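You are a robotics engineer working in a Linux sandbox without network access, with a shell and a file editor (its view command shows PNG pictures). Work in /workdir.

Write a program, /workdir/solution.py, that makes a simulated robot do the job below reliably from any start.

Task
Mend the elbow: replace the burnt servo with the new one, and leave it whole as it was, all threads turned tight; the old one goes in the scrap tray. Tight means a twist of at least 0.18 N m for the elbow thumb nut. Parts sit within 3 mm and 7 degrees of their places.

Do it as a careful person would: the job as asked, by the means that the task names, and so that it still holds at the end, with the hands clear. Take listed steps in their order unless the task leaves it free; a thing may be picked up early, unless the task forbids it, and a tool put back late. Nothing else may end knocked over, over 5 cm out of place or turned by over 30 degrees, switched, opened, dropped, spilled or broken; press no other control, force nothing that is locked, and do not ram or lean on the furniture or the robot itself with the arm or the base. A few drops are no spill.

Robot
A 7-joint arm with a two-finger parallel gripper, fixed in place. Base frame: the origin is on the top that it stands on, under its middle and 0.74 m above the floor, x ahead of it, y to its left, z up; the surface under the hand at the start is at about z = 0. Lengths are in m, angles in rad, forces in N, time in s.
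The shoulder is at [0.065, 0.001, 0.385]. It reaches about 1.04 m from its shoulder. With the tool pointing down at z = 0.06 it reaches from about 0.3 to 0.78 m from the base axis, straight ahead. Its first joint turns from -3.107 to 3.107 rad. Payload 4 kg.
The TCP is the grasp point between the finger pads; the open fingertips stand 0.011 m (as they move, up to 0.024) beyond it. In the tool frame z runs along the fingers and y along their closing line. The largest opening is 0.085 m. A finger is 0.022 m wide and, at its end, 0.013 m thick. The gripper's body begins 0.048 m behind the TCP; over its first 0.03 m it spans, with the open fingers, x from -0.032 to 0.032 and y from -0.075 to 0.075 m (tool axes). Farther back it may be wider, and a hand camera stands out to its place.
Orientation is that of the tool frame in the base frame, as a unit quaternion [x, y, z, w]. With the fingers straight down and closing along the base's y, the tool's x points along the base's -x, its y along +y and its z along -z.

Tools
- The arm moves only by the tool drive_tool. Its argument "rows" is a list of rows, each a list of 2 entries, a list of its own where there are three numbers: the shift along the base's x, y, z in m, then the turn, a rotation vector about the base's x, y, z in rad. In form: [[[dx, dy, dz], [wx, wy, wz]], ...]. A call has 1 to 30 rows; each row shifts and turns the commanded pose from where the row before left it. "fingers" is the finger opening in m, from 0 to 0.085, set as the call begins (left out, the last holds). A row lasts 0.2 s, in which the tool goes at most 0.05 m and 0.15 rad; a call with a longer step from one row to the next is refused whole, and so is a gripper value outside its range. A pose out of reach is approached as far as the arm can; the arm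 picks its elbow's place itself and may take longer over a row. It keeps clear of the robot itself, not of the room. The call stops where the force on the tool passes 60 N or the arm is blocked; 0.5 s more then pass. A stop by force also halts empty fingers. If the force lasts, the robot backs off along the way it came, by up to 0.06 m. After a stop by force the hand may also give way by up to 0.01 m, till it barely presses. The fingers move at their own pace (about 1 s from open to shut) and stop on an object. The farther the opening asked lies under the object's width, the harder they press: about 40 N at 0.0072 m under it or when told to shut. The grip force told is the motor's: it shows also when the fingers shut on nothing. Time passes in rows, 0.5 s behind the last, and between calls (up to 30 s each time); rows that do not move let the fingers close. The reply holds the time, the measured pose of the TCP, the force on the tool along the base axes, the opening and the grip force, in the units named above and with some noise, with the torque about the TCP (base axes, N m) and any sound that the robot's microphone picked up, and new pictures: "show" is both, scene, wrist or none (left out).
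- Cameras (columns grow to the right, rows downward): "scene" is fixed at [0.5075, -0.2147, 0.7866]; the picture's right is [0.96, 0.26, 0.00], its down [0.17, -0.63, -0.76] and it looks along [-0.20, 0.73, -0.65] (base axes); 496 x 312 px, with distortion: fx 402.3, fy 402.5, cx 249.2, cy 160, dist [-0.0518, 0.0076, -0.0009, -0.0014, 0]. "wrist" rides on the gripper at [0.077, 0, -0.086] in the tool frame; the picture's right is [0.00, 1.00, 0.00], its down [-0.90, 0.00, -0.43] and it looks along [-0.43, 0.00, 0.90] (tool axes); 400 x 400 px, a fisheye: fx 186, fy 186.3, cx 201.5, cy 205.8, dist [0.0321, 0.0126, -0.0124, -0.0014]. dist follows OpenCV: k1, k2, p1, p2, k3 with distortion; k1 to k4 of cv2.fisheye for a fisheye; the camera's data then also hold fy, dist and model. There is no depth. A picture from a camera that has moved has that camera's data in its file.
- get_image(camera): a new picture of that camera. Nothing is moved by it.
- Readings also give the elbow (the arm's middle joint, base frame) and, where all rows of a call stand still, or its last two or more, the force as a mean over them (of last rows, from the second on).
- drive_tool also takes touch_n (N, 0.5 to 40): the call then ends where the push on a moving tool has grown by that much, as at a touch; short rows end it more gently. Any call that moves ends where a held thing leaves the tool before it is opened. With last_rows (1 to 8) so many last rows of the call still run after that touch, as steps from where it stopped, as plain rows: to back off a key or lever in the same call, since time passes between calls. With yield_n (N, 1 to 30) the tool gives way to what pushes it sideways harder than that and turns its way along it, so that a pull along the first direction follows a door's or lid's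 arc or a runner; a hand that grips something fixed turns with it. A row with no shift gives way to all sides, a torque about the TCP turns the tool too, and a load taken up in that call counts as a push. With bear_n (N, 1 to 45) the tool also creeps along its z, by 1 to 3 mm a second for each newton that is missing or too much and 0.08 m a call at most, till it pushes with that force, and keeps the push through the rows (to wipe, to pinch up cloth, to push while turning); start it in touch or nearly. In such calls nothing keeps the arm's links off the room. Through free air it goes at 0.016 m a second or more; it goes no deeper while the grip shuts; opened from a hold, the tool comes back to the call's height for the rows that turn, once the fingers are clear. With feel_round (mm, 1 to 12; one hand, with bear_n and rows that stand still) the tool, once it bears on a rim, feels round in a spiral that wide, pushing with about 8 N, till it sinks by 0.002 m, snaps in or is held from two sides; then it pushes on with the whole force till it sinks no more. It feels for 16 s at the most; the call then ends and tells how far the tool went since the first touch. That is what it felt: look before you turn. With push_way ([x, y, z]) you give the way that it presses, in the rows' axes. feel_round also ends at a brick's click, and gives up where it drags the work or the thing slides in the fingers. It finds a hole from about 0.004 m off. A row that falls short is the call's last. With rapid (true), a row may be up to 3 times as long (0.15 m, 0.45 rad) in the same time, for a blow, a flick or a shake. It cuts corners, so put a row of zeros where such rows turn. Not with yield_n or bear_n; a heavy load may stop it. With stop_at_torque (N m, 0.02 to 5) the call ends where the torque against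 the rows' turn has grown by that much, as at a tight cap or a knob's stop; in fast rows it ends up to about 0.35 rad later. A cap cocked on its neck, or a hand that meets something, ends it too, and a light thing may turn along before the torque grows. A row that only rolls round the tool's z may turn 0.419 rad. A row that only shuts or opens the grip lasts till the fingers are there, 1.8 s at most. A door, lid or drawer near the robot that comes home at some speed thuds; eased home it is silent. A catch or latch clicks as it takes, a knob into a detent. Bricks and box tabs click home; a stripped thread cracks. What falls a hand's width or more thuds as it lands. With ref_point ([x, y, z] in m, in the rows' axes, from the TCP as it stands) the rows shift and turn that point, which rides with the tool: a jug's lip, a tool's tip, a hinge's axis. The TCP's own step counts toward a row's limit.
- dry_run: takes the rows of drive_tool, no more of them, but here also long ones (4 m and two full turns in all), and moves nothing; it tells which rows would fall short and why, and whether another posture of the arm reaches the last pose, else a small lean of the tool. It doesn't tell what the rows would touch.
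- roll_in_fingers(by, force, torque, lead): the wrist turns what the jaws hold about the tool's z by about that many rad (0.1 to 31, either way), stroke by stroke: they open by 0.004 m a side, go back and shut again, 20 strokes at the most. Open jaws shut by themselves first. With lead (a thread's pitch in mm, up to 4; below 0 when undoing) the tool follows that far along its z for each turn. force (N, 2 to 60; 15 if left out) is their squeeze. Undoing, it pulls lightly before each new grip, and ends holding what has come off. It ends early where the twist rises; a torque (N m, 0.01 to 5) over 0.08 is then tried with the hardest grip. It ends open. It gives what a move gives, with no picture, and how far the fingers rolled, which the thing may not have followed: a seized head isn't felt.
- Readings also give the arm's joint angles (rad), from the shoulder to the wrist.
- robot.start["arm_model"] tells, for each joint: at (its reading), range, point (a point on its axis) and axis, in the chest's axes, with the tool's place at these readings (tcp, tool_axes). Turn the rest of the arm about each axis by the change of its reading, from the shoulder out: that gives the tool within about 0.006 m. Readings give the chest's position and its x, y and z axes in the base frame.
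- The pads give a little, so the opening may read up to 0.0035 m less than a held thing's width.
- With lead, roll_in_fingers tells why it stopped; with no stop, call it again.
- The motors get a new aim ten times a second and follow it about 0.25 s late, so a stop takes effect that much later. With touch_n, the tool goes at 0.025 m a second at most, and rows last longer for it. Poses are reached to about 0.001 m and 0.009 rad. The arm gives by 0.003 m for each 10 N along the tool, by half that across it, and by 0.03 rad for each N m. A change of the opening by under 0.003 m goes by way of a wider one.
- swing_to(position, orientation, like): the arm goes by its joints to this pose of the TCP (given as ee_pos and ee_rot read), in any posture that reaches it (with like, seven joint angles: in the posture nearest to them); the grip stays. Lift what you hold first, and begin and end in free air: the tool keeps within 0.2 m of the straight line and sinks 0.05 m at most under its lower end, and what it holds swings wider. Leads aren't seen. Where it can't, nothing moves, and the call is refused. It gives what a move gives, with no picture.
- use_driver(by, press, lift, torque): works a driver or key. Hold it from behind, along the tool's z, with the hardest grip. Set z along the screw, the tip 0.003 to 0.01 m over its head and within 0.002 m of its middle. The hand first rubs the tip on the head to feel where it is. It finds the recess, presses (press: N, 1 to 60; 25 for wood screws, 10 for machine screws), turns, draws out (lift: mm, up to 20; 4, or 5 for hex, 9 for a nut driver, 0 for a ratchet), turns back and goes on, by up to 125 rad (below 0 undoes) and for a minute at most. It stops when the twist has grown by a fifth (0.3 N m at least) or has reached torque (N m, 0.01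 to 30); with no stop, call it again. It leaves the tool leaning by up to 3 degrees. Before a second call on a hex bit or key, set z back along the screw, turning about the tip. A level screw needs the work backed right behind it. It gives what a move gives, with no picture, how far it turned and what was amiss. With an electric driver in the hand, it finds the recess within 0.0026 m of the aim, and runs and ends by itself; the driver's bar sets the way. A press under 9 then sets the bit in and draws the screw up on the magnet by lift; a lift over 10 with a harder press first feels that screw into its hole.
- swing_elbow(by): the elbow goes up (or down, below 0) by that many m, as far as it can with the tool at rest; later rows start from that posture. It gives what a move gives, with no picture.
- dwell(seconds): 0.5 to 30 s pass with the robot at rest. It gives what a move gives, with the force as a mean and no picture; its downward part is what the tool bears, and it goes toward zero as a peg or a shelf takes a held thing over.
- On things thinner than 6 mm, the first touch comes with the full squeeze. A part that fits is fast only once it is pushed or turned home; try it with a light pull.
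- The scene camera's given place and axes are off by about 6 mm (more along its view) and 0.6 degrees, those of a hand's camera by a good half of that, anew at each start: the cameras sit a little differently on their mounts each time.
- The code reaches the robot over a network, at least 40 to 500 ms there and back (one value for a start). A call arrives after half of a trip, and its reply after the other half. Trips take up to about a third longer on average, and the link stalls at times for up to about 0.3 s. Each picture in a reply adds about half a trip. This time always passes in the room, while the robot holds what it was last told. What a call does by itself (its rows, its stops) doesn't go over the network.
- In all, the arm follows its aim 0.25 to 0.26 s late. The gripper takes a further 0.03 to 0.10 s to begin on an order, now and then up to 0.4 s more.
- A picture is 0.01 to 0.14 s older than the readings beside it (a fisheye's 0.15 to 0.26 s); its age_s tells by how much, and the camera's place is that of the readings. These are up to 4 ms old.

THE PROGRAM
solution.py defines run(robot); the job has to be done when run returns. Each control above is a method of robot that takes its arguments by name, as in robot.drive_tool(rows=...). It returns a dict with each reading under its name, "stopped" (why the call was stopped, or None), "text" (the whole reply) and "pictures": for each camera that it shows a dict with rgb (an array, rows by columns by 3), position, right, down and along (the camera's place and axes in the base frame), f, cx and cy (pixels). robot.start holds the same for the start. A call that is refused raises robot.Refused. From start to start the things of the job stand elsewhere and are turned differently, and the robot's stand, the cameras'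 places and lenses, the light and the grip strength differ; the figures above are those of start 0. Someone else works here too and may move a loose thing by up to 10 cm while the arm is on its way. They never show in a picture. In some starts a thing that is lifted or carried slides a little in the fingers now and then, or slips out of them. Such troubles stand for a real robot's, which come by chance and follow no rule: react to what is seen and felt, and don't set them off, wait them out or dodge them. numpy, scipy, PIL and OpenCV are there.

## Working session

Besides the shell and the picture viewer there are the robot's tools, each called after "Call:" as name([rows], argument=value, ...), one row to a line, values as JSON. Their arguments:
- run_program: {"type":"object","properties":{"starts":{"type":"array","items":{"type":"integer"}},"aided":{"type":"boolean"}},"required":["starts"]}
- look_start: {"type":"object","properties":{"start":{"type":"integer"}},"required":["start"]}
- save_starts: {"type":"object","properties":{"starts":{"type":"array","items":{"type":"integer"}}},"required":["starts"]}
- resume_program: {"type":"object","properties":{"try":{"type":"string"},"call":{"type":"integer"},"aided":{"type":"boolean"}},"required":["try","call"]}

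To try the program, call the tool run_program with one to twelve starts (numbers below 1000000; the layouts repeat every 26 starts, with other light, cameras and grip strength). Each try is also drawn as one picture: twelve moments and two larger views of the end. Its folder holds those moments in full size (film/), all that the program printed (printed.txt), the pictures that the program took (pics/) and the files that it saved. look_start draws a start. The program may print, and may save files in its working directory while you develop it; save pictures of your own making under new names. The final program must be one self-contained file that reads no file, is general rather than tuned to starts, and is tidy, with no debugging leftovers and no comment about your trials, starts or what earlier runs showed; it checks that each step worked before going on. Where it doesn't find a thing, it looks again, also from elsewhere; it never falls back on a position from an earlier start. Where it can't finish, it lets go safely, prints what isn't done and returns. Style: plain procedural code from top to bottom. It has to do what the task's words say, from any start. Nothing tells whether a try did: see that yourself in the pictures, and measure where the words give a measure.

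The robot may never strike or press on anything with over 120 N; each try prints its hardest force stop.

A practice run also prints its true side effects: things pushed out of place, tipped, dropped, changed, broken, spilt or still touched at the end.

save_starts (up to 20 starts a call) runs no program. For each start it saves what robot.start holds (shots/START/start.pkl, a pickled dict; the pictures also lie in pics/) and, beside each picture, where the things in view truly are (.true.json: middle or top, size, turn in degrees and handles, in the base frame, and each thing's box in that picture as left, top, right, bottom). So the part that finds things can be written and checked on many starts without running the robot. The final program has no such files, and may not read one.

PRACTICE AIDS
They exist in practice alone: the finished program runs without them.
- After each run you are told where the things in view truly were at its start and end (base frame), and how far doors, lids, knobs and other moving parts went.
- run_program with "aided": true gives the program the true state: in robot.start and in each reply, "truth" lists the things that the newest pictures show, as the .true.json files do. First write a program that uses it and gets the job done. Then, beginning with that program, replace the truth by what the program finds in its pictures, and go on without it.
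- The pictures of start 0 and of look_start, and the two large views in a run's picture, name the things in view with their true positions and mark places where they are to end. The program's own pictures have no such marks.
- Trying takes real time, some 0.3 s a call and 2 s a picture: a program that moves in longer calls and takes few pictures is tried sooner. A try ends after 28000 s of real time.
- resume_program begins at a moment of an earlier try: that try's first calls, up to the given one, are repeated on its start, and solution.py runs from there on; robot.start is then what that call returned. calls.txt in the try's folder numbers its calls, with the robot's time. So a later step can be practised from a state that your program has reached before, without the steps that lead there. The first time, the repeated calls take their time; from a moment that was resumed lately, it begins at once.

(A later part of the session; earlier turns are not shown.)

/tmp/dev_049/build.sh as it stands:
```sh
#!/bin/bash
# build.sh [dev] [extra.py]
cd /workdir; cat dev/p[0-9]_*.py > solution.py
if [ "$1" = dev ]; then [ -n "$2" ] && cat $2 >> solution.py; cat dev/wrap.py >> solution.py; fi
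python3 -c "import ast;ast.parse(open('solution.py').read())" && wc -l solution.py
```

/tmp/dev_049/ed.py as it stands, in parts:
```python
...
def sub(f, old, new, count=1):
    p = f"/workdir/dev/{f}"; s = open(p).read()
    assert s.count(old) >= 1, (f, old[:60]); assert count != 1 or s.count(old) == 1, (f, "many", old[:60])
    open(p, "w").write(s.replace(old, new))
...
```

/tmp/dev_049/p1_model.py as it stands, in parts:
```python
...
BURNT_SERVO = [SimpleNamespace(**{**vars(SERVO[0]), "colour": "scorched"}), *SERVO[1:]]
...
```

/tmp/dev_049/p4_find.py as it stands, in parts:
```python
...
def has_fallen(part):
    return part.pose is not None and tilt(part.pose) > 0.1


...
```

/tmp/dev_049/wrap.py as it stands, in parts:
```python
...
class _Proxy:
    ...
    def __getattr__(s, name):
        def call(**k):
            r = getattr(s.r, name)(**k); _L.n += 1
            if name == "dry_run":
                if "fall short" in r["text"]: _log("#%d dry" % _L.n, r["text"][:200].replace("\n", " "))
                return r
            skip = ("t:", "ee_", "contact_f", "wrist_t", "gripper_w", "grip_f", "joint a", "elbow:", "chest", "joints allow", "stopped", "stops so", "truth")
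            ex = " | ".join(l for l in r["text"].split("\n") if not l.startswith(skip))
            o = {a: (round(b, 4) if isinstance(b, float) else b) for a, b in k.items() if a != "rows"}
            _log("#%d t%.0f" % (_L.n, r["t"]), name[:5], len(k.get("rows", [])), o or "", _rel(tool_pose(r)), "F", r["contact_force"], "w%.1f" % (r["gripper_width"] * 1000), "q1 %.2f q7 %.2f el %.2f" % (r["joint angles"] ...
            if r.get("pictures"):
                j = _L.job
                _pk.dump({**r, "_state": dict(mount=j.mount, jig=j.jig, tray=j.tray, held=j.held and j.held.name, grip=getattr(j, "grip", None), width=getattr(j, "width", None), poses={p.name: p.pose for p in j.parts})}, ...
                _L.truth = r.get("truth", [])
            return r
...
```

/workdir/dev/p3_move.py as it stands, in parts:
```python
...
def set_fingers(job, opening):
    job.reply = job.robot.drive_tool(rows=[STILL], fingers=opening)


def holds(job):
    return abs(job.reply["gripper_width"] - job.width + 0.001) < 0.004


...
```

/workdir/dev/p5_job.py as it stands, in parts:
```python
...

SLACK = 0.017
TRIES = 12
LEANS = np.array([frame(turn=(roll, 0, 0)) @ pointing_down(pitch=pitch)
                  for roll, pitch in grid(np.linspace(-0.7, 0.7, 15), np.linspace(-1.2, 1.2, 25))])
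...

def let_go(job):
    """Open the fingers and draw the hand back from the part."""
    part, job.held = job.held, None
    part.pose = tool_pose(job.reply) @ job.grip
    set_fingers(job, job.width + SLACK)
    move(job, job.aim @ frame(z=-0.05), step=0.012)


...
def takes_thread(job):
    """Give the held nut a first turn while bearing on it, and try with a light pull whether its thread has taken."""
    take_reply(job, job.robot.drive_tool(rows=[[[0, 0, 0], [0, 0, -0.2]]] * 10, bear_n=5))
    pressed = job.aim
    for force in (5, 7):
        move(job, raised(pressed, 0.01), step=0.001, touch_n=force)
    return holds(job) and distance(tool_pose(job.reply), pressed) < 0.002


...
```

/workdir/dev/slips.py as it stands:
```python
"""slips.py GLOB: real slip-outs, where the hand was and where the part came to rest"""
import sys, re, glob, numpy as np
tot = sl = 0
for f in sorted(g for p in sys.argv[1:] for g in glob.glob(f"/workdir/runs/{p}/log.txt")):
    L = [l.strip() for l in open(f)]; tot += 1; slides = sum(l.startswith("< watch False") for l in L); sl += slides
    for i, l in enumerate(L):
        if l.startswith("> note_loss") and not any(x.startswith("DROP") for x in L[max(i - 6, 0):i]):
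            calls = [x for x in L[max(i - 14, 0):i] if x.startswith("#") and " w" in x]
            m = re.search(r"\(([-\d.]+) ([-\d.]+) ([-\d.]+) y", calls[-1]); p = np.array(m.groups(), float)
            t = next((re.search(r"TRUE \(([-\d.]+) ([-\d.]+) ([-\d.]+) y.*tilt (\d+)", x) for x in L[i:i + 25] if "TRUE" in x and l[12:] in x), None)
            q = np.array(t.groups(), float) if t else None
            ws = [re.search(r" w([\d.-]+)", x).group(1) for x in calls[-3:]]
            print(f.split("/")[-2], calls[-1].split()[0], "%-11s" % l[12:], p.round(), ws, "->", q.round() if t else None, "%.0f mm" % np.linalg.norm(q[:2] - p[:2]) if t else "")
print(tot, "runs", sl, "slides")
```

```bash
cd /workdir; cat > /tmp/e3.py <<'EOF'
exec(open('/workdir/dev/ed.py').read())
sub('p3_move.py', '''    return abs(job.reply["gripper_width"] - job.width + 0.001) < 0.004''',
 '''    return job.reply["grip_force"] > 3 and abs(job.reply["gripper_width"] - job.width + 0.001) < 0.004''')
sub('p5_job.py', '''SLACK = 0.017
''', '''SLACK = 0.017
GENTLE_SQUEEZE = 0.0035
''')
sub('p5_job.py', '''        let_go(job)
        return False
    if has_fallen(part) and part.shape is not BURNT_SERVO:''', '''        let_go(job)
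        return False
    set_fingers(job, job.reply["gripper_width"] - GENTLE_SQUEEZE)
    if has_fallen(part) and part.shape is not BURNT_SERVO:''')
sub('p5_job.py', '''rows=[[[0, 0, 0], [0, 0, -0.2]]] * 10, bear_n=5))''', '''rows=[[[0, 0, 0], [0, 0, -0.2]]] * 10, fingers=0, bear_n=5))''')
sub('wrap.py', '''"w%.1f" % (r["gripper_width"] * 1000), ''', '''"w%.1f g%.0f" % (r["gripper_width"] * 1000, r["grip_force"]), ''')
EOF
python3 /tmp/e3.py; dev/build.sh dev
```

```text
1833 solution.py
```

Call:
run_program(starts=[312,314,317,318,302,303,310,219,232,235,193,198], aided=true)

```text
start 312: the program ran to its end; ended at 1274 s after 332 calls; force stops 0; side effects: none; picture: runs/055_start312/film.png
truly, at the start (base frame, m): new servo middle [0.124, 0.261, 0.022], turned -131.0 degrees; forearm link middle [0.34, 0.416, 0.083], turned 45.0 degrees; bearing bridge middle [0.294, 0.371, 0.089], turned 45.0 degrees; elbow thumb nut middle [0.33, 0.335, 0.102], turned 45.0 degrees; elbow thumb nut middle [0.259, 0.406, 0.102], turned 45.0 degrees; burnt servo middle [0.286, 0.363, 0.044], turned 45.0 degrees; scrap top [0.461, 0.684, 0.004], turned 80.0 degrees
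truly, at the end (base frame, m): new servo middle [0.286, 0.363, 0.044], turned 45.0 degrees; forearm link middle [0.34, 0.416, 0.083], turned 45.0 degrees; bearing bridge middle [0.294, 0.371, 0.089], turned 45.0 degrees; elbow thumb nut middle [0.33, 0.335, 0.102], turned 175.0 degrees; elbow thumb nut middle [0.259, 0.406, 0.102], turned -79.0 degrees; burnt servo middle [0.454, 0.682, 0.026], turned -101.0 degrees; scrap top [0.461, 0.684, 0.004], turned 80.0 degrees; scrap tray middle [0.461, 0.684, 0.018], turned 80.0 degrees; output flange middle [0.655, 0.632, 0.029], turned 58.0 degrees; elbow leaflet middle [0.045, 0.446, 0.133], turned 58.0 degrees; orange filament spool middle [0.358, 0.957, 0.033], turned 62.0 degrees
Done: the new servo is in, both nuts are tight, and the burnt servo is in the tray.
calls 332 cpu 43

start 314: the program ran to its end; ended at 1337 s after 329 calls; force stops 0; side effects: none; picture: runs/055_start314/film.png
truly, at the start (base frame, m): new servo middle [0.138, -0.249, 0.022], turned -154.0 degrees; forearm link middle [0.485, -0.246, 0.083], turned 0.0 degrees; bearing bridge middle [0.42, -0.246, 0.089], turned 0.0 degrees; elbow thumb nut middle [0.42, -0.296, 0.102], turned 0.0 degrees; elbow thumb nut middle [0.42, -0.196, 0.102], turned 0.0 degrees; burnt servo middle [0.409, -0.246, 0.044], turned 0.0 degrees; scrap top [0.697, -0.243, 0.004], turned 26.0 degrees; elbow leaflet middle [0.428, 0.036, 0.133], turned -9.0 degrees; scrap tray middle [0.697, -0.243, 0.018], turned 26.0 degrees
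truly, at the end (base frame, m): new servo middle [0.409, -0.246, 0.044], turned 0.0 degrees; forearm link middle [0.486, -0.247, 0.083], turned 0.0 degrees; bearing bridge middle [0.421, -0.247, 0.089], turned 0.0 degrees; elbow thumb nut middle [0.42, -0.296, 0.102], turned 59.0 degrees; elbow thumb nut middle [0.42, -0.196, 0.102], turned -58.0 degrees; burnt servo middle [0.694, -0.243, 0.026], turned 26.0 degrees; scrap top [0.697, -0.243, 0.004], turned 26.0 degrees; scrap tray middle [0.697, -0.243, 0.018], turned 26.0 degrees; output flange middle [0.86, -0.316, 0.029], turned 13.0 degrees; elbow leaflet middle [0.428, 0.036, 0.133], turned -9.0 degrees
Done: the new servo is in, both nuts are tight, and the burnt servo is in the tray.
calls 329 cpu 42

start 317: the program ran to its end; ended at 1504 s after 423 calls; force stops 0; side effects: none; picture: runs/055_start317/film.png
truly, at the start (base frame, m): new servo middle [0.035, -0.314, 0.022], turned -17.0 degrees; forearm link middle [0.204, -0.552, 0.083], turned -45.0 degrees; bearing bridge middle [0.158, -0.506, 0.089], turned -45.0 degrees; elbow thumb nut middle [0.123, -0.542, 0.102], turned -45.0 degrees; elbow thumb nut middle [0.194, -0.471, 0.102], turned -45.0 degrees; burnt servo middle [0.151, -0.499, 0.044], turned -45.0 degrees; scrap top [0.456, -0.726, 0.004], turned -32.0 degrees; elbow leaflet middle [0.329, -0.295, 0.133], turned -26.0 degrees
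truly, at the end (base frame, m): new servo middle [0.151, -0.498, 0.044], turned -45.0 degrees; forearm link middle [0.204, -0.552, 0.083], turned -45.0 degrees; bearing bridge middle [0.158, -0.506, 0.089], turned -45.0 degrees; elbow thumb nut middle [0.123, -0.542, 0.102], turned 14.0 degrees; elbow thumb nut middle [0.194, -0.471, 0.102], turned 13.0 degrees; burnt servo middle [0.445, -0.718, 0.026], turned -33.0 degrees; scrap top [0.456, -0.726, 0.004], turned -32.0 degrees; scrap tray middle [0.456, -0.726, 0.018], turned -32.0 degrees; elbow leaflet middle [0.329, -0.295, 0.133], turned -26.0 degrees; output flange middle [0.42, -0.867, 0.029], turned -32.0 degrees; orange filament spool middle [0.745, -0.57, 0.033], turned -28.0 degrees
Done: the new servo is in, both nuts are tight, and the burnt servo is in the tray.
calls 423 cpu 77

start 318: the program ran to its end; ended at 1252 s after 315 calls; force stops 0; side effects: none; picture: runs/055_start318/film.png
truly, at the start (base frame, m): new servo middle [0.501, -0.275, 0.022], turned 76.0 degrees; forearm link middle [0.535, -0.146, 0.083], turned 0.0 degrees; bearing bridge middle [0.47, -0.146, 0.089], turned 0.0 degrees; elbow thumb nut middle [0.47, -0.196, 0.102], turned 0.0 degrees; elbow thumb nut middle [0.47, -0.096, 0.102], turned 0.0 degrees; burnt servo middle [0.459, -0.146, 0.044], turned 0.0 degrees; scrap top [0.758, -0.041, 0.004], turned -31.0 degrees; elbow leaflet middle [0.452, 0.191, 0.133], turned 4.0 degrees; scrap tray middle [0.758, -0.041, 0.018], turned -31.0 degrees
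truly, at the end (base frame, m): new servo middle [0.459, -0.146, 0.044], turned 0.0 degrees; forearm link middle [0.535, -0.146, 0.083], turned 0.0 degrees; bearing bridge middle [0.47, -0.146, 0.089], turned 0.0 degrees; elbow thumb nut middle [0.47, -0.196, 0.102], turned -60.0 degrees; elbow thumb nut middle [0.47, -0.096, 0.102], turned 176.0 degrees; burnt servo middle [0.757, -0.041, 0.026], turned 149.0 degrees; scrap top [0.758, -0.041, 0.004], turned -31.0 degrees; scrap tray middle [0.758, -0.041, 0.018], turned -31.0 degrees; output flange middle [0.91, -0.216, 0.029], turned 13.0 degrees; orange filament spool middle [0.93, 0.224, 0.033], turned 17.0 degrees; elbow leaflet middle [0.452, 0.191, 0.133], turned 4.0 degrees
Done: the new servo is in, both nuts are tight, and the burnt servo is in the tray.
calls 315 cpu 36

start 302: the program ran to its end; ended at 1363 s after 348 calls; force stops 0; side effects: none; picture: runs/055_start302/film.png
truly, at the start (base frame, m): new servo middle [0.244, 0.388, 0.022], turned -54.0 degrees; forearm link middle [0.411, 0.346, 0.083], turned 45.0 degrees; bearing bridge middle [0.365, 0.3, 0.089], turned 45.0 degrees; elbow thumb nut middle [0.4, 0.264, 0.102], turned 45.0 degrees; elbow thumb nut middle [0.33, 0.335, 0.102], turned 45.0 degrees; burnt servo middle [0.357, 0.292, 0.044], turned 45.0 degrees; scrap top [0.538, 0.549, 0.004], turned 53.0 degrees; elbow leaflet middle [0.096, 0.533, 0.133], turned 53.0 degrees
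truly, at the end (base frame, m): new servo middle [0.357, 0.292, 0.044], turned 45.0 degrees; forearm link middle [0.411, 0.346, 0.083], turned 45.0 degrees; bearing bridge middle [0.365, 0.3, 0.089], turned 45.0 degrees; elbow thumb nut middle [0.4, 0.264, 0.102], turned -36.0 degrees; elbow thumb nut middle [0.33, 0.335, 0.102], turned -28.0 degrees; burnt servo middle [0.534, 0.55, 0.026], turned 53.0 degrees; scrap top [0.538, 0.549, 0.004], turned 53.0 degrees; scrap tray middle [0.538, 0.549, 0.018], turned 53.0 degrees; output flange middle [0.725, 0.561, 0.029], turned 58.0 degrees; elbow leaflet middle [0.096, 0.533, 0.133], turned 53.0 degrees; orange filament spool middle [0.429, 0.887, 0.033], turned 62.0 degrees
Done: the new servo is in, both nuts are tight, and the burnt servo is in the tray.
calls 348 cpu 51

start 303: the program ran to its end; ended at 1353 s after 343 calls; force stops 0; side effects: none; picture: runs/055_start303/film.png
truly, at the start (base frame, m): new servo middle [0.394, -0.147, 0.022], turned 91.0 degrees; servo horn middle [0.542, 0.123, 0.069], turned 45.0 degrees; forearm link middle [0.588, 0.169, 0.083], turned 45.0 degrees; bearing bridge middle [0.542, 0.123, 0.089], turned 45.0 degrees; elbow thumb nut middle [0.577, 0.088, 0.102], turned 45.0 degrees; elbow thumb nut middle [0.506, 0.158, 0.102], turned 45.0 degrees; burnt servo middle [0.534, 0.115, 0.044], turned 45.0 degrees; scrap top [0.716, 0.467, 0.004], turned 18.0 degrees
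truly, at the end (base frame, m): new servo middle [0.534, 0.115, 0.044], turned 45.0 degrees; forearm link middle [0.588, 0.169, 0.083], turned 45.0 degrees; bearing bridge middle [0.541, 0.123, 0.089], turned 45.0 degrees; elbow thumb nut middle [0.577, 0.088, 0.102], turned 124.0 degrees; elbow thumb nut middle [0.506, 0.158, 0.102], turned 119.0 degrees; burnt servo middle [0.71, 0.464, 0.026], turned -164.0 degrees; scrap top [0.716, 0.467, 0.004], turned 18.0 degrees; scrap tray middle [0.716, 0.467, 0.018], turned 18.0 degrees; elbow leaflet middle [0.335, 0.277, 0.133], turned 34.0 degrees; output flange middle [0.902, 0.385, 0.029], turned 58.0 degrees; orange filament spool middle [0.605, 0.71, 0.033], turned 62.0 degrees
Done: the new servo is in, both nuts are tight, and the burnt servo is in the tray.
calls 343 cpu 53

start 310: the program ran to its end; ended at 1294 s after 316 calls; force stops 0; side effects: none; picture: runs/055_start310/film.png
truly, at the start (base frame, m): new servo middle [0.187, -0.194, 0.022], turned -16.0 degrees; servo horn middle [0.054, -0.47, 0.069], turned -90.0 degrees; forearm link middle [0.054, -0.535, 0.083], turned -90.0 degrees; bearing bridge middle [0.054, -0.47, 0.089], turned -90.0 degrees; elbow thumb nut middle [0.004, -0.47, 0.102], turned -90.0 degrees; elbow thumb nut middle [0.104, -0.47, 0.102], turned -90.0 degrees; burnt servo middle [0.054, -0.459, 0.044], turned -90.0 degrees; scrap top [0.134, -0.693, 0.004], turned -90.0 degrees; elbow leaflet middle [0.332, -0.56, 0.133], turned -82.0 degrees
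truly, at the end (base frame, m): new servo middle [0.054, -0.459, 0.044], turned -90.0 degrees; forearm link middle [0.054, -0.535, 0.083], turned -90.0 degrees; bearing bridge middle [0.054, -0.47, 0.089], turned -90.0 degrees; elbow thumb nut middle [0.004, -0.47, 0.102], turned 135.0 degrees; elbow thumb nut middle [0.104, -0.47, 0.102], turned -166.0 degrees; burnt servo middle [0.136, -0.696, 0.026], turned 88.0 degrees; scrap top [0.134, -0.693, 0.004], turned -90.0 degrees; scrap tray middle [0.134, -0.693, 0.018], turned -90.0 degrees; elbow leaflet middle [0.332, -0.56, 0.133], turned -82.0 degrees; output flange middle [-0.016, -0.91, 0.029], turned -77.0 degrees; orange filament spool middle [0.424, -0.93, 0.033], turned -73.0 degrees
Done: the new servo is in, both nuts are tight, and the burnt servo is in the tray.
calls 316 cpu 37

start 219: the program ran to its end; ended at 1763 s after 517 calls; force stops 0; side effects: none; picture: runs/055_start219/film.png
truly, at the start (base frame, m): new servo middle [0.13, 0.351, 0.022], turned -60.0 degrees; forearm link middle [0.34, 0.416, 0.083], turned 45.0 degrees; bearing bridge middle [0.294, 0.371, 0.089], turned 45.0 degrees; elbow thumb nut middle [0.33, 0.335, 0.102], turned 45.0 degrees; elbow thumb nut middle [0.259, 0.406, 0.102], turned 45.0 degrees; burnt servo middle [0.286, 0.363, 0.044], turned 45.0 degrees; scrap top [0.536, 0.666, 0.004], turned 51.0 degrees
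truly, at the end (base frame, m): new servo middle [0.287, 0.363, 0.044], turned 45.0 degrees; forearm link middle [0.34, 0.416, 0.083], turned 45.0 degrees; bearing bridge middle [0.294, 0.37, 0.089], turned 45.0 degrees; elbow thumb nut middle [0.33, 0.335, 0.102], turned -160.0 degrees; elbow thumb nut middle [0.259, 0.406, 0.102], turned -62.0 degrees; burnt servo middle [0.533, 0.661, 0.026], turned 49.0 degrees; scrap top [0.536, 0.666, 0.004], turned 51.0 degrees; scrap tray middle [0.536, 0.666, 0.018], turned 51.0 degrees; output flange middle [0.655, 0.632, 0.029], turned 58.0 degrees
Done: the new servo is in, both nuts are tight, and the burnt servo is in the tray.
calls 517 cpu 109

start 232: the program ran to its end; ended at 1432 s after 381 calls; force stops 0; side effects: none; picture: runs/055_start232/film.png
truly, at the start (base frame, m): new servo middle [0.187, -0.194, 0.022], turned -16.0 degrees; forearm link middle [0.054, -0.535, 0.083], turned -90.0 degrees; bearing bridge middle [0.054, -0.47, 0.089], turned -90.0 degrees; elbow thumb nut middle [0.004, -0.47, 0.102], turned -90.0 degrees; elbow thumb nut middle [0.104, -0.47, 0.102], turned -90.0 degrees; burnt servo middle [0.054, -0.459, 0.044], turned -90.0 degrees; scrap top [0.134, -0.693, 0.004], turned -90.0 degrees; scrap tray middle [0.134, -0.693, 0.018], turned -90.0 degrees
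truly, at the end (base frame, m): new servo middle [0.054, -0.459, 0.044], turned -90.0 degrees; forearm link middle [0.054, -0.535, 0.083], turned -90.0 degrees; bearing bridge middle [0.054, -0.469, 0.089], turned -90.0 degrees; elbow thumb nut middle [0.004, -0.47, 0.102], turned 153.0 degrees; elbow thumb nut middle [0.104, -0.47, 0.102], turned -166.0 degrees; burnt servo middle [0.13, -0.692, 0.026], turned 90.0 degrees; scrap top [0.134, -0.693, 0.004], turned -90.0 degrees; scrap tray middle [0.134, -0.693, 0.018], turned -90.0 degrees; elbow leaflet middle [0.332, -0.56, 0.133], turned -82.0 degrees; output flange middle [-0.016, -0.91, 0.029], turned -77.0 degrees; orange filament spool middle [0.424, -0.93, 0.033], turned -73.0 degrees
Done: the new servo is in, both nuts are tight, and the burnt servo is in the tray.
calls 381 cpu 66

start 235: the program ran to its end; ended at 1306 s after 314 calls; force stops 0; side effects: none; picture: runs/055_start235/film.png
truly, at the start (base frame, m): new servo middle [0.391, -0.04, 0.022], turned -160.0 degrees; forearm link middle [0.552, 0.204, 0.083], turned 45.0 degrees; bearing bridge middle [0.506, 0.158, 0.089], turned 45.0 degrees; elbow thumb nut middle [0.542, 0.123, 0.102], turned 45.0 degrees; elbow thumb nut middle [0.471, 0.194, 0.102], turned 45.0 degrees; burnt servo middle [0.499, 0.151, 0.044], turned 45.0 degrees; scrap top [0.688, 0.445, 0.004], turned 30.0 degrees; elbow leaflet middle [0.287, 0.388, 0.133], turned 55.0 degrees
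truly, at the end (base frame, m): new servo middle [0.498, 0.151, 0.044], turned 45.0 degrees; forearm link middle [0.552, 0.205, 0.083], turned 45.0 degrees; bearing bridge middle [0.507, 0.158, 0.089], turned 45.0 degrees; elbow thumb nut middle [0.542, 0.123, 0.102], turned 162.0 degrees; elbow thumb nut middle [0.471, 0.194, 0.102], turned -132.0 degrees; burnt servo middle [0.684, 0.442, 0.026], turned -149.0 degrees; scrap top [0.688, 0.445, 0.004], turned 30.0 degrees; scrap tray middle [0.688, 0.445, 0.018], turned 30.0 degrees; output flange middle [0.867, 0.42, 0.029], turned 58.0 degrees; elbow leaflet middle [0.287, 0.388, 0.133], turned 55.0 degrees; orange filament spool middle [0.57, 0.745, 0.033], turned 62.0 degrees
Done: the new servo is in, both nuts are tight, and the burnt servo is in the tray.
calls 314 cpu 40

start 193: the program ran to its end; ended at 2070 s after 983 calls; force stops 0; side effects: none; picture: runs/055_start193/film.png
truly, at the start (base frame, m): new servo middle [0.13, 0.351, 0.022], turned -60.0 degrees; forearm link middle [0.34, 0.416, 0.083], turned 45.0 degrees; bearing bridge middle [0.294, 0.371, 0.089], turned 45.0 degrees; elbow thumb nut middle [0.33, 0.335, 0.102], turned 45.0 degrees; elbow thumb nut middle [0.259, 0.406, 0.102], turned 45.0 degrees; burnt servo middle [0.286, 0.363, 0.044], turned 45.0 degrees; scrap top [0.536, 0.666, 0.004], turned 51.0 degrees; elbow leaflet middle [0.018, 0.455, 0.133], turned 48.0 degrees
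truly, at the end (base frame, m): new servo middle [0.287, 0.363, 0.044], turned 45.0 degrees; servo horn middle [0.295, 0.371, 0.069], turned -135.0 degrees; forearm link middle [0.547, 0.455, 0.012], turned -144.0 degrees; bearing bridge middle [0.433, 0.315, 0.005], turned -47.0 degrees; elbow thumb nut middle [0.324, 0.232, 0.008], turned -51.0 degrees; elbow thumb nut middle [0.319, 0.577, 0.008], turned -43.0 degrees; burnt servo middle [0.53, 0.659, 0.026], turned 51.0 degrees; scrap top [0.536, 0.666, 0.004], turned 51.0 degrees; output flange middle [0.655, 0.632, 0.029], turned 58.0 degrees; scrap tray middle [0.536, 0.666, 0.018], turned 51.0 degrees
Going over it once more, as the forearm doesn't go onto its seat.
Stopped, as the forearm doesn't go onto its seat. Not done: fit the forearm; fit the bridge; fit the back nut; fit the front nut.
calls 983 cpu 198

start 198: the program ran to its end; ended at 1373 s after 337 calls; force stops 0; side effects: none; picture: runs/055_start198/film.png
truly, at the start (base frame, m): new servo middle [0.244, 0.388, 0.022], turned -54.0 degrees; forearm link middle [0.411, 0.346, 0.083], turned 45.0 degrees; bearing bridge middle [0.365, 0.3, 0.089], turned 45.0 degrees; elbow thumb nut middle [0.4, 0.264, 0.102], turned 45.0 degrees; elbow thumb nut middle [0.33, 0.335, 0.102], turned 45.0 degrees; burnt servo middle [0.357, 0.292, 0.044], turned 45.0 degrees; scrap top [0.538, 0.549, 0.004], turned 53.0 degrees
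truly, at the end (base frame, m): new servo middle [0.357, 0.292, 0.044], turned 45.0 degrees; servo horn middle [0.365, 0.3, 0.069], turned 45.0 degrees; forearm link middle [0.411, 0.346, 0.083], turned 45.0 degrees; bearing bridge middle [0.365, 0.3, 0.089], turned 45.0 degrees; elbow thumb nut middle [0.4, 0.264, 0.102], turned -31.0 degrees; elbow thumb nut middle [0.33, 0.335, 0.102], turned -36.0 degrees; burnt servo middle [0.533, 0.549, 0.026], turned -127.0 degrees; scrap top [0.538, 0.549, 0.004], turned 53.0 degrees; scrap tray middle [0.538, 0.549, 0.018], turned 53.0 degrees; output flange middle [0.725, 0.561, 0.029], turned 58.0 degrees; elbow leaflet middle [0.096, 0.533, 0.133], turned 53.0 degrees; orange filament spool middle [0.429, 0.887, 0.033], turned 62.0 degrees
Done: the new servo is in, both nuts are tight, and the burnt servo is in the tray.
calls 337 cpu 48
```

```bash
cd /workdir; sed -i 's/ws = \[re.search(r" w(\[\\d.-\]+)", x).group(1)/ws = [re.search(r" w([\\d.-]+( g[\\d-]+)?)", x).group(1)/' dev/slips.py; python3 dev/slips.py '055*' | cut -c1-200; grep -c "watch False" runs/055*/log.txt; grep -c "insert False" runs/055*/log.txt; grep -n "^> \|^  > \|insert False\|watch False\|RuntimeError" runs/055_start193/log.txt | sed -n 20,90p | cut -c1-200
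```

```text
055_start193 #98 forearm     [237. -98. 123.] ['26.1 g14', '26.1 g14', '21.5 g0'] -> [158. -82.   7. 175.] 80 mm
055_start193 #534 forearm     [ 187. -115.   50.] ['26.1 g14', '26.6 g0', '21.6 g0'] -> [ 254. -118.    0.    0.] 67 mm
055_start193 #684 horn        [ 77. 113.  67.] ['28.1 g14', '28.1 g0', '24.9 g0'] -> [ 75. 110.  -0.   0.] 4 mm
055_start219 #120 horn        [ 14.  -1. 122.] ['27.8 g11', '27.3 g1', '24.0 g0'] -> [ 5.  2. 73. 34.] 9 mm
055_start219 #364 forearm     [236. -99. 123.] ['26.1 g11', '21.9 g0', '21.9 g0'] -> [ 239. -124.   16.   90.] 25 mm
055_start232 #119 horn        [ 68.  -2. 120.] ['27.8 g13', '23.9 g0', '23.9 g0'] -> [ 41. -42.  26.  82.] 48 mm
055_start232 #232 horn        [  42. -136.  122.] ['27.9 g14', '27.9 g14', '24.4 g0'] -> [  39. -138.    0.    0.] 3 mm
055_start303 #77 bridge      [217.   9. 151.] ['26.1 g12', '26.1 g12', '22.1 g0'] -> [214.   6.   0.   0.] 4 mm
055_start317 #120 horn        [-82.   2. 111.] ['27.9 g16', '24.3 g0', '24.3 g0'] -> [-76.  -3.  22.   0.] 8 mm
runs/055_start193/log.txt:7
runs/055_start198/log.txt:0
runs/055_start219/log.txt:4
runs/055_start232/log.txt:1
runs/055_start235/log.txt:0
runs/055_start302/log.txt:0
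runs/055_start303/log.txt:1
runs/055_start310/log.txt:0
runs/055_start312/log.txt:1
runs/055_start314/log.txt:0
runs/055_start317/log.txt:0
runs/055_start318/log.txt:0
runs/055_start193/log.txt:30
runs/055_start198/log.txt:0
runs/055_start219/log.txt:4
runs/055_start232/log.txt:1
runs/055_start235/log.txt:0
runs/055_start302/log.txt:0
runs/055_start303/log.txt:1
runs/055_start310/log.txt:0
runs/055_start312/log.txt:1
runs/055_start314/log.txt:0
runs/055_start317/log.txt:1
runs/055_start318/log.txt:0
270:  > grasp horn
285:  > put_down horn
299:> take_off front nut
300:> take_off back nut
301:> take_off bridge
302:> take_off forearm
303:> take_off horn
304:> scrap burnt servo
305:  > grasp burnt servo
319:  > lay_in_tray burnt servo
334:> put_on new servo
335:  > grasp new servo
351:  > insert new servo
352:  < insert False (-130.9 101.4 -0.1 y-105.4 t0.1)
353:  > put_down new servo
367:  > grasp new servo
381:  > insert new servo
389:    < watch False grip [ 1.5 -0.5 46.2] [ 2.9 -0.1] (-11.5 1.4 43.2 y0.3 t2.5) TRUE (-11.5 0.7 42.0 y0.4 t0.1) tilt 2 shares [0.3] 0.69
390:  < insert False (-11.5 1.4 43.2 y0.3 t2.5)
391:  > put_down new servo
405:  > grasp new servo
419:  > insert new servo
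449:> put_on horn
450:  > grasp horn
465:  > insert horn
481:> put_on forearm
482:  > grasp forearm
496:  > insert forearm
497:  < insert False (256.3 -107.9 0.4 y177.8 t0.5)
498:  > put_down forearm
510:  > grasp forearm
524:  > insert forearm
525:  < insert False (254.7 -109.0 0.5 y177.2 t0.3)
526:  > put_down forearm
538:  > grasp forearm
552:  > insert forearm
553:  < insert False (255.7 -110.0 0.6 y176.9 t0.2)
554:  > put_down forearm
566:  > grasp forearm
580:  > insert forearm
581:  < insert False (256.0 -109.2 0.5 y176.7 t0.3)
582:  > put_down forearm
594:  > grasp forearm
608:  > insert forearm
609:  < insert False (255.3 -109.4 0.4 y176.4 t0.2)
610:  > put_down forearm
622:  > grasp forearm
636:  > insert forearm
637:  < insert False (271.1 -100.3 0.8 y176.0 t0.4)
638:  > put_down forearm
650:  > grasp forearm
664:  > insert forearm
665:  < insert False (255.1 -109.5 0.6 y175.7 t0.2)
666:  > put_down forearm
678:  > grasp forearm
692:  > insert forearm
693:  < insert False (256.4 -118.5 0.5 y175.1 t0.1)
694:  > put_down forearm
706:  > grasp forearm
720:  > insert forearm
721:  < insert False (256.0 -119.3 0.4 y175.1 t0.1)
722:  > put_down forearm
734:  > grasp forearm
748:  > insert forearm
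749:  < insert False (253.9 -120.4 0.1 y175.0 t0.1)
750:  > put_down forearm
773:  > grasp forearm
788:  > insert forearm
789:  < insert False (253.0 -117.6 0.3 y173.5 t0.4)
790:  > put_down forearm
802:  > grasp forearmTraceback (most recent call last):
  File "/workdir/dev/slips.py", line 12, in <module>
    ws = [re.search(r" w([\d.-]+( g[\d-]+)?)", x).group(1) for x in calls[-3:]]
          ^^^^^^^^^^^^^^^^^^^^^^^^^^^^^^^^^^^^^^^^^^^^^
AttributeError: 'NoneType' object has no attribute 'group'
```

```bash
cd /workdir; sed -n 482,566p runs/055_start193/log.txt | cut -c1-230; grep -n "calibrate" runs/055_start193/log.txt | cut -c1-200
```

```text
  > grasp forearm
    #351 t1055 drive 1 {'fingers': 0.043} (1.3 -0.0 129.6 y-89.2 t0.7) F [-0.1, 0.4, 0.9] w43.2 g0 q1 0.72 q7 0.90 el 0.69  mean force: [0.06, 0.21, -0.11]
    #352 t1059 drive 13  (255.0 -108.0 129.7 y177.6 t0.5) F [-0.5, -0.4, -0.1] w43.2 g0 q1 0.74 q7 -0.05 el 0.55  
    #353 t1061 drive 3 {'touch_n': 4} (255.4 -108.7 84.7 y177.9 t0.3) F [0.1, -0.2, 0.1] w43.2 g0 q1 0.74 q7 -0.05 el 0.52  
    #354 t1062 drive 1 {'show': 'wrist'} (255.4 -108.7 84.9 y177.9 t0.3) F [-0.2, -1.1, -0.5] w43.2 g0 q1 0.74 q7 -0.05 el 0.52  
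    < confirm forearm True (255.8 -108.7 -0.0 y177.8 t0.0) TRUE (256.8 -110.4 0.5 y178.4 t0.1) tilt 0 shares [0.91]
    #355 t1066 drive 15 {'touch_n': 4} (255.5 -108.6 24.3 y177.9 t0.3) F [0.1, -0.8, 0.4] w43.2 g0 q1 0.74 q7 -0.05 el 0.49  
    #356 t1067 drive 1 {'show': 'wrist'} (255.5 -108.5 24.7 y177.9 t0.3) F [-0.3, -0.4, -0.9] w43.2 g0 q1 0.74 q7 -0.05 el 0.49  
    < confirm forearm True (256.1 -109.1 -0.0 y177.8 t0.0) TRUE (256.8 -110.4 0.5 y178.4 t0.1) tilt 0 shares [0.86]
    < confirm forearm True (256.0 -108.9 -0.0 y177.8 t0.0) TRUE (256.8 -110.4 0.5 y178.4 t0.1) tilt 0 shares [0.86]
    #357 t1069 drive 1 {'fingers': 0} (255.6 -108.5 24.7 y177.9 t0.3) F [0.1, 0.5, -0.5] w26.0 g41 q1 0.74 q7 -0.05 el 0.49  mean force: [-0.07, -0.06, 0.6]
    #358 t1070 drive 1 {'fingers': 0.0225} (255.5 -108.6 24.7 y177.9 t0.3) F [-0.8, 0.3, 0.1] w26.0 g14 q1 0.74 q7 -0.05 el 0.49  mean force: [0.06, 0.17, 0.14]
    #359 t1070 drive 1 {'show': 'wrist'} (255.7 -108.6 24.6 y177.9 t0.1) F [-0.6, 0.0, 0.6] w26.0 g14 q1 0.74 q7 -0.05 el 0.49  
  < grasp True grip [ 0.7 -0.7 24.1] [-0.  -0.5] (256.3 -107.9 0.4 y177.8 t0.5)  shares [0.86] 0.79
  > insert forearm
  < insert False (256.3 -107.9 0.4 y177.8 t0.5)
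  > put_down forearm
    < free_spot forearm (255.0 -110.0 -0.0 y177.7 t0.0)
    #361 t1074 drive 5 {'touch_n': 15} (255.5 -108.3 38.0 y177.9 t0.3) F [-0.5, 0.0, -0.5] w26.0 g14 q1 0.74 q7 -0.05 el 0.50  
    #362 t1075 drive 1  (256.1 -108.3 49.2 y177.9 t0.3) F [-0.6, 0.6, -0.5] w26.0 g14 q1 0.74 q7 -0.05 el 0.50  
    #363 t1076 drive 1  (255.2 -109.8 49.0 y177.9 t0.9) F [0.0, 0.0, -0.5] w26.0 g14 q1 0.73 q7 -0.04 el 0.50  
    #364 t1077 drive 1 {'show': 'wrist'} (255.3 -110.0 49.2 y177.9 t0.9) F [0.3, -0.1, -0.6] w26.0 g14 q1 0.73 q7 -0.04 el 0.50  
    < watch True grip [ 0.6 -0.5 24. ] [-0.1 -0.5] (255.8 -109.2 25.2 y177.7 t0.3) TRUE (256.0 -109.6 25.5 y178.4 t0.1) tilt 1 shares [0.83] 0.84
    #365 t1081 drive 19 {'touch_n': 2.5} (255.3 -110.8 24.9 y177.9 t0.8) F [0.2, 0.1, 0.6] w26.0 g14 q1 0.73 q7 -0.04 el 0.48 STOP stopped in row 15: the force on the tool changed by as much as was ask 
    #366 t1083 drive 1 {'fingers': 0.043} (253.7 -111.0 24.8 y177.9 t0.8) F [-0.2, -0.2, -0.3] w43.4 g0 q1 0.73 q7 -0.04 el 0.49  mean force: [-0.14, -0.06, 0.03]
    #367 t1084 drive 5  (254.1 -110.9 75.7 y177.9 t0.8) F [-0.5, 0.4, -0.4] w43.4 g0 q1 0.73 q7 -0.04 el 0.52  
    #368 t1086 drive 1 {'show': 'wrist'} (253.8 -110.9 74.8 y177.8 t0.8) F [-0.1, 0.2, -0.6] w43.4 g0 q1 0.73 q7 -0.04 el 0.52  
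    < confirm forearm True (254.2 -109.7 0.0 y177.7 t0.0) TRUE (255.4 -110.4 0.5 y178.4 t0.1) tilt 0 shares [0.94]
  > grasp forearm
    #370 t1087 drive 1 {'fingers': 0.043} (253.8 -110.9 74.9 y177.9 t0.8) F [0.9, -1.0, -0.1] w43.4 g0 q1 0.73 q7 -0.04 el 0.52  mean force: [0.43, -0.03, -0.18]
    #371 t1088 drive 1  (254.1 -111.6 85.5 y177.9 t0.8) F [0.3, -0.5, -0.6] w43.4 g0 q1 0.73 q7 -0.04 el 0.52  
    #372 t1089 drive 1  (273.4 -111.4 84.8 y177.3 t0.2) F [-0.3, 0.1, 0.2] w43.4 g0 q1 0.74 q7 -0.05 el 0.50  
    #373 t1090 drive 1 {'show': 'wrist'} (273.5 -111.1 85.3 y177.3 t0.1) F [-0.1, 0.1, -0.3] w43.4 g0 q1 0.74 q7 -0.05 el 0.50  
    < confirm forearm True (254.2 -109.8 0.0 y177.7 t0.0) TRUE (255.4 -110.4 0.5 y178.4 t0.1) tilt 0 shares [0.94]
    #374 t1094 drive 15 {'touch_n': 4} (273.9 -110.5 24.7 y177.3 t0.1) F [0.5, 0.3, -0.3] w43.4 g0 q1 0.74 q7 -0.05 el 0.46  
    #375 t1095 drive 1 {'show': 'wrist'} (274.1 -110.6 24.8 y177.3 t0.1) F [0.0, 0.0, 0.5] w43.4 g0 q1 0.74 q7 -0.05 el 0.46  
    < confirm forearm True (254.6 -109.6 0.0 y177.6 t0.0) TRUE (255.4 -110.4 0.5 y178.4 t0.1) tilt 0 shares [0.89]
    < confirm forearm True (254.5 -109.7 -0.0 y177.6 t0.0) TRUE (255.4 -110.4 0.5 y178.4 t0.1) tilt 0 shares [0.91]
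    #376 t1097 drive 1 {'fingers': 0} (274.1 -110.7 25.0 y177.3 t0.1) F [-0.2, 0.7, 0.4] w25.9 g41 q1 0.74 q7 -0.05 el 0.46  mean force: [-0.08, 0.12, 0.1]
    #377 t1098 drive 1 {'fingers': 0.0224} (274.1 -110.7 24.9 y177.3 t0.1) F [0.0, -0.4, 0.9] w25.9 g15 q1 0.74 q7 -0.05 el 0.46  mean force: [-0.17, -0.18, 0.13]
    #378 t1099 drive 1 {'show': 'wrist'} (274.1 -110.6 24.9 y177.3 t0.1) F [-0.7, -1.0, 0.3] w25.9 g14 q1 0.74 q7 -0.05 el 0.46  
  < grasp True grip [-19.4  -0.7  24.4] [ 0.1 -0.2] (254.7 -109.0 0.5 y177.2 t0.3)  shares [0.91] 0.83
  > insert forearm
  < insert False (254.7 -109.0 0.5 y177.2 t0.3)
  > put_down forearm
    < free_spot forearm (255.0 -110.0 -0.0 y177.6 t0.0)
    #380 t1104 drive 5 {'touch_n': 15} (274.1 -110.7 37.5 y177.3 t0.1) F [0.1, -0.1, -0.4] w25.9 g14 q1 0.74 q7 -0.05 el 0.47  
    #381 t1104 drive 1  (273.3 -111.4 49.1 y177.3 t0.1) F [0.1, 0.5, -0.2] w25.9 g14 q1 0.74 q7 -0.05 el 0.48  
    #382 t1105 drive 1  (273.8 -111.4 49.4 y177.3 t0.1) F [-0.3, 0.0, -0.6] w25.9 g14 q1 0.74 q7 -0.05 el 0.48  
    #383 t1106 drive 1 {'show': 'wrist'} (273.8 -111.4 49.4 y177.3 t0.1) F [0.8, 0.1, -1.4] w25.9 g14 q1 0.74 q7 -0.05 el 0.48  
    < watch True grip [-19.3  -1.   24.6] [ 0.  -0.4] (254.5 -109.5 24.8 y177.2 t0.4) TRUE (255.3 -110.6 24.5 y177.4 t0.1) tilt 0 shares [0.87] 0.9
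    #384 t1111 drive 19 {'touch_n': 2.5} (275.4 -112.2 25.0 y177.3 t0.1) F [0.7, -0.8, 0.1] w25.9 g14 q1 0.74 q7 -0.05 el 0.46 STOP stopped in row 16: the force on the tool changed by as much as was ask 
    #385 t1112 drive 1 {'fingers': 0.043} (275.1 -112.1 24.8 y177.4 t0.1) F [0.0, -0.3, 0.7] w43.0 g0 q1 0.74 q7 -0.05 el 0.46  mean force: [-0.26, 0.14, 0.41]
    #386 t1114 drive 5  (274.2 -111.1 76.9 y177.4 t0.3) F [0.1, -1.1, -0.4] w43.0 g0 q1 0.74 q7 -0.05 el 0.49  
    #387 t1115 drive 1 {'show': 'wrist'} (274.0 -111.4 76.1 y177.4 t0.4) F [-0.4, -0.3, -0.6] w43.0 g0 q1 0.74 q7 -0.05 el 0.49  
    < confirm forearm True (255.5 -110.5 -0.0 y177.1 t0.0) TRUE (256.1 -111.3 0.5 y177.4 t0.1) tilt 0 shares [0.9]
  > grasp forearm
    #389 t1116 drive 1 {'fingers': 0.043} (274.2 -111.4 76.2 y177.4 t0.4) F [-0.5, -0.2, -0.1] w43.0 g0 q1 0.74 q7 -0.05 el 0.49  mean force: [-0.12, 0.32, -0.01]
    #390 t1117 drive 1  (273.8 -110.7 85.4 y177.4 t0.4) F [-0.3, 0.9, 0.4] w43.0 g0 q1 0.74 q7 -0.05 el 0.50  
    #391 t1118 drive 1  (234.8 -108.9 84.7 y177.4 t0.2) F [-0.4, 0.3, -0.1] w43.0 g0 q1 0.73 q7 -0.07 el 0.55  
    #392 t1119 drive 1 {'show': 'wrist'} (234.5 -108.9 84.7 y177.4 t0.4) F [-0.7, -0.7, 1.0] w43.0 g0 q1 0.73 q7 -0.07 el 0.55  
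    < confirm forearm True (255.6 -110.5 -0.0 y177.1 t0.0) TRUE (256.1 -111.3 0.5 y177.4 t0.1) tilt 0 shares [0.94]
    #393 t1123 drive 15 {'touch_n': 4} (234.4 -109.5 24.7 y177.4 t0.4) F [0.2, -0.1, 0.3] w43.0 g0 q1 0.73 q7 -0.06 el 0.51  
    #394 t1124 drive 1 {'show': 'wrist'} (234.4 -109.5 24.9 y177.4 t0.4) F [0.2, -0.2, -0.6] w43.0 g0 q1 0.73 q7 -0.06 el 0.51  
    < confirm forearm True (255.8 -110.7 -0.0 y177.1 t0.0) TRUE (256.1 -111.3 0.5 y177.4 t0.1) tilt 0 shares [0.82]
    < confirm forearm True (255.7 -110.6 0.0 y177.1 t0.0) TRUE (256.1 -111.3 0.5 y177.4 t0.1) tilt 0 shares [0.89]
    #395 t1126 drive 1 {'fingers': 0} (234.4 -109.5 24.8 y177.4 t0.4) F [0.1, 0.9, -0.3] w25.8 g42 q1 0.73 q7 -0.06 el 0.51  mean force: [0.0, -0.09, 0.44]
    #396 t1127 drive 1 {'fingers': 0.0223} (234.4 -109.5 24.8 y177.4 t0.4) F [-0.1, 0.5, 0.3] w25.8 g14 q1 0.73 q7 -0.06 el 0.51  mean force: [0.17, -0.05, 0.11]
    #397 t1128 drive 1 {'show': 'wrist'} (234.3 -109.5 24.8 y177.4 t0.4) F [-0.3, -0.2, -0.2] w25.8 g14 q1 0.73 q7 -0.06 el 0.51  
  < grasp True grip [21.6 -0.4 24.2] [-0.3 -0.1] (255.7 -110.0 0.6 y176.9 t0.2)  shares [0.89] 0.83
  > insert forearm
  < insert False (255.7 -110.0 0.6 y176.9 t0.2)
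  > put_down forearm
    < free_spot forearm (255.0 -110.0 -0.0 y176.6 t0.0)
    #399 t1132 drive 5 {'touch_n': 15} (235.3 -110.4 37.6 y177.4 t0.4) F [0.0, -0.6, -0.1] w25.8 g14 q1 0.73 q7 -0.06 el 0.52  
    #400 t1133 drive 1  (235.1 -109.5 49.1 y177.4 t0.4) F [-0.2, 0.3, -0.1] w25.8 g14 q1 0.73 q7 -0.06 el 0.52  
    #401 t1134 drive 1  (234.0 -109.9 49.2 y177.4 t0.4) F [0.9, -0.3, -0.6] w25.8 g14 q1 0.73 q7 -0.06 el 0.52  
    #402 t1135 drive 1 {'show': 'wrist'} (233.9 -109.9 49.1 y177.4 t0.4) F [0.1, -0.2, -0.7] w25.8 g14 q1 0.73 q7 -0.06 el 0.52  
    < watch True grip [21.5 -0.3 24. ] [-0.3 -0.1] (255.3 -110.4 25.0 y176.9 t0.2) TRUE (256.0 -111.3 24.5 y177.4 t0.1) tilt 0 shares [0.82] 0.82
    #403 t1140 drive 19 {'touch_n': 2.5} (234.9 -109.3 24.7 y177.4 t0.3) F [-0.5, -0.7, -0.1] w25.8 g15 q1 0.73 q7 -0.07 el 0.51 STOP stopped in row 15: the force on the tool changed by as much as was ask 
    #404 t1141 drive 1 {'fingers': 0.043} (234.3 -108.8 24.8 y177.4 t0.3) F [0.1, 0.4, -0.2] w43.2 g0 q1 0.74 q7 -0.07 el 0.51  mean force: [-0.24, -0.14, 0.23]
    #405 t1143 drive 5  (233.1 -109.0 74.3 y177.3 t0.7) F [-0.4, -0.2, -0.6] w43.2 g0 q1 0.73 q7 -0.06 el 0.54  
    #406 t1144 drive 1 {'show': 'wrist'} (233.3 -109.0 74.0 y177.3 t0.7) F [0.1, -0.1, 0.2] w43.2 g0 q1 0.73 q7 -0.06 el 0.54  
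    < confirm forearm True (256.2 -109.6 -0.0 y176.9 t0.0) TRUE (256.8 -110.6 0.5 y177.4 t0.1) tilt 0 shares [0.93]
  > grasp forearm
10:  < calibrate True [0.8] [ 1.3 -0.8 -3.9 -0.9  3.   1.5] [292.4 370.6  -0. ] 44.8
17:  < calibrate True [0.81] [ 1.1 -1.7 -2.8 -2.3  2.5  5. ] [292.6 370.6   0. ] 44.6
```

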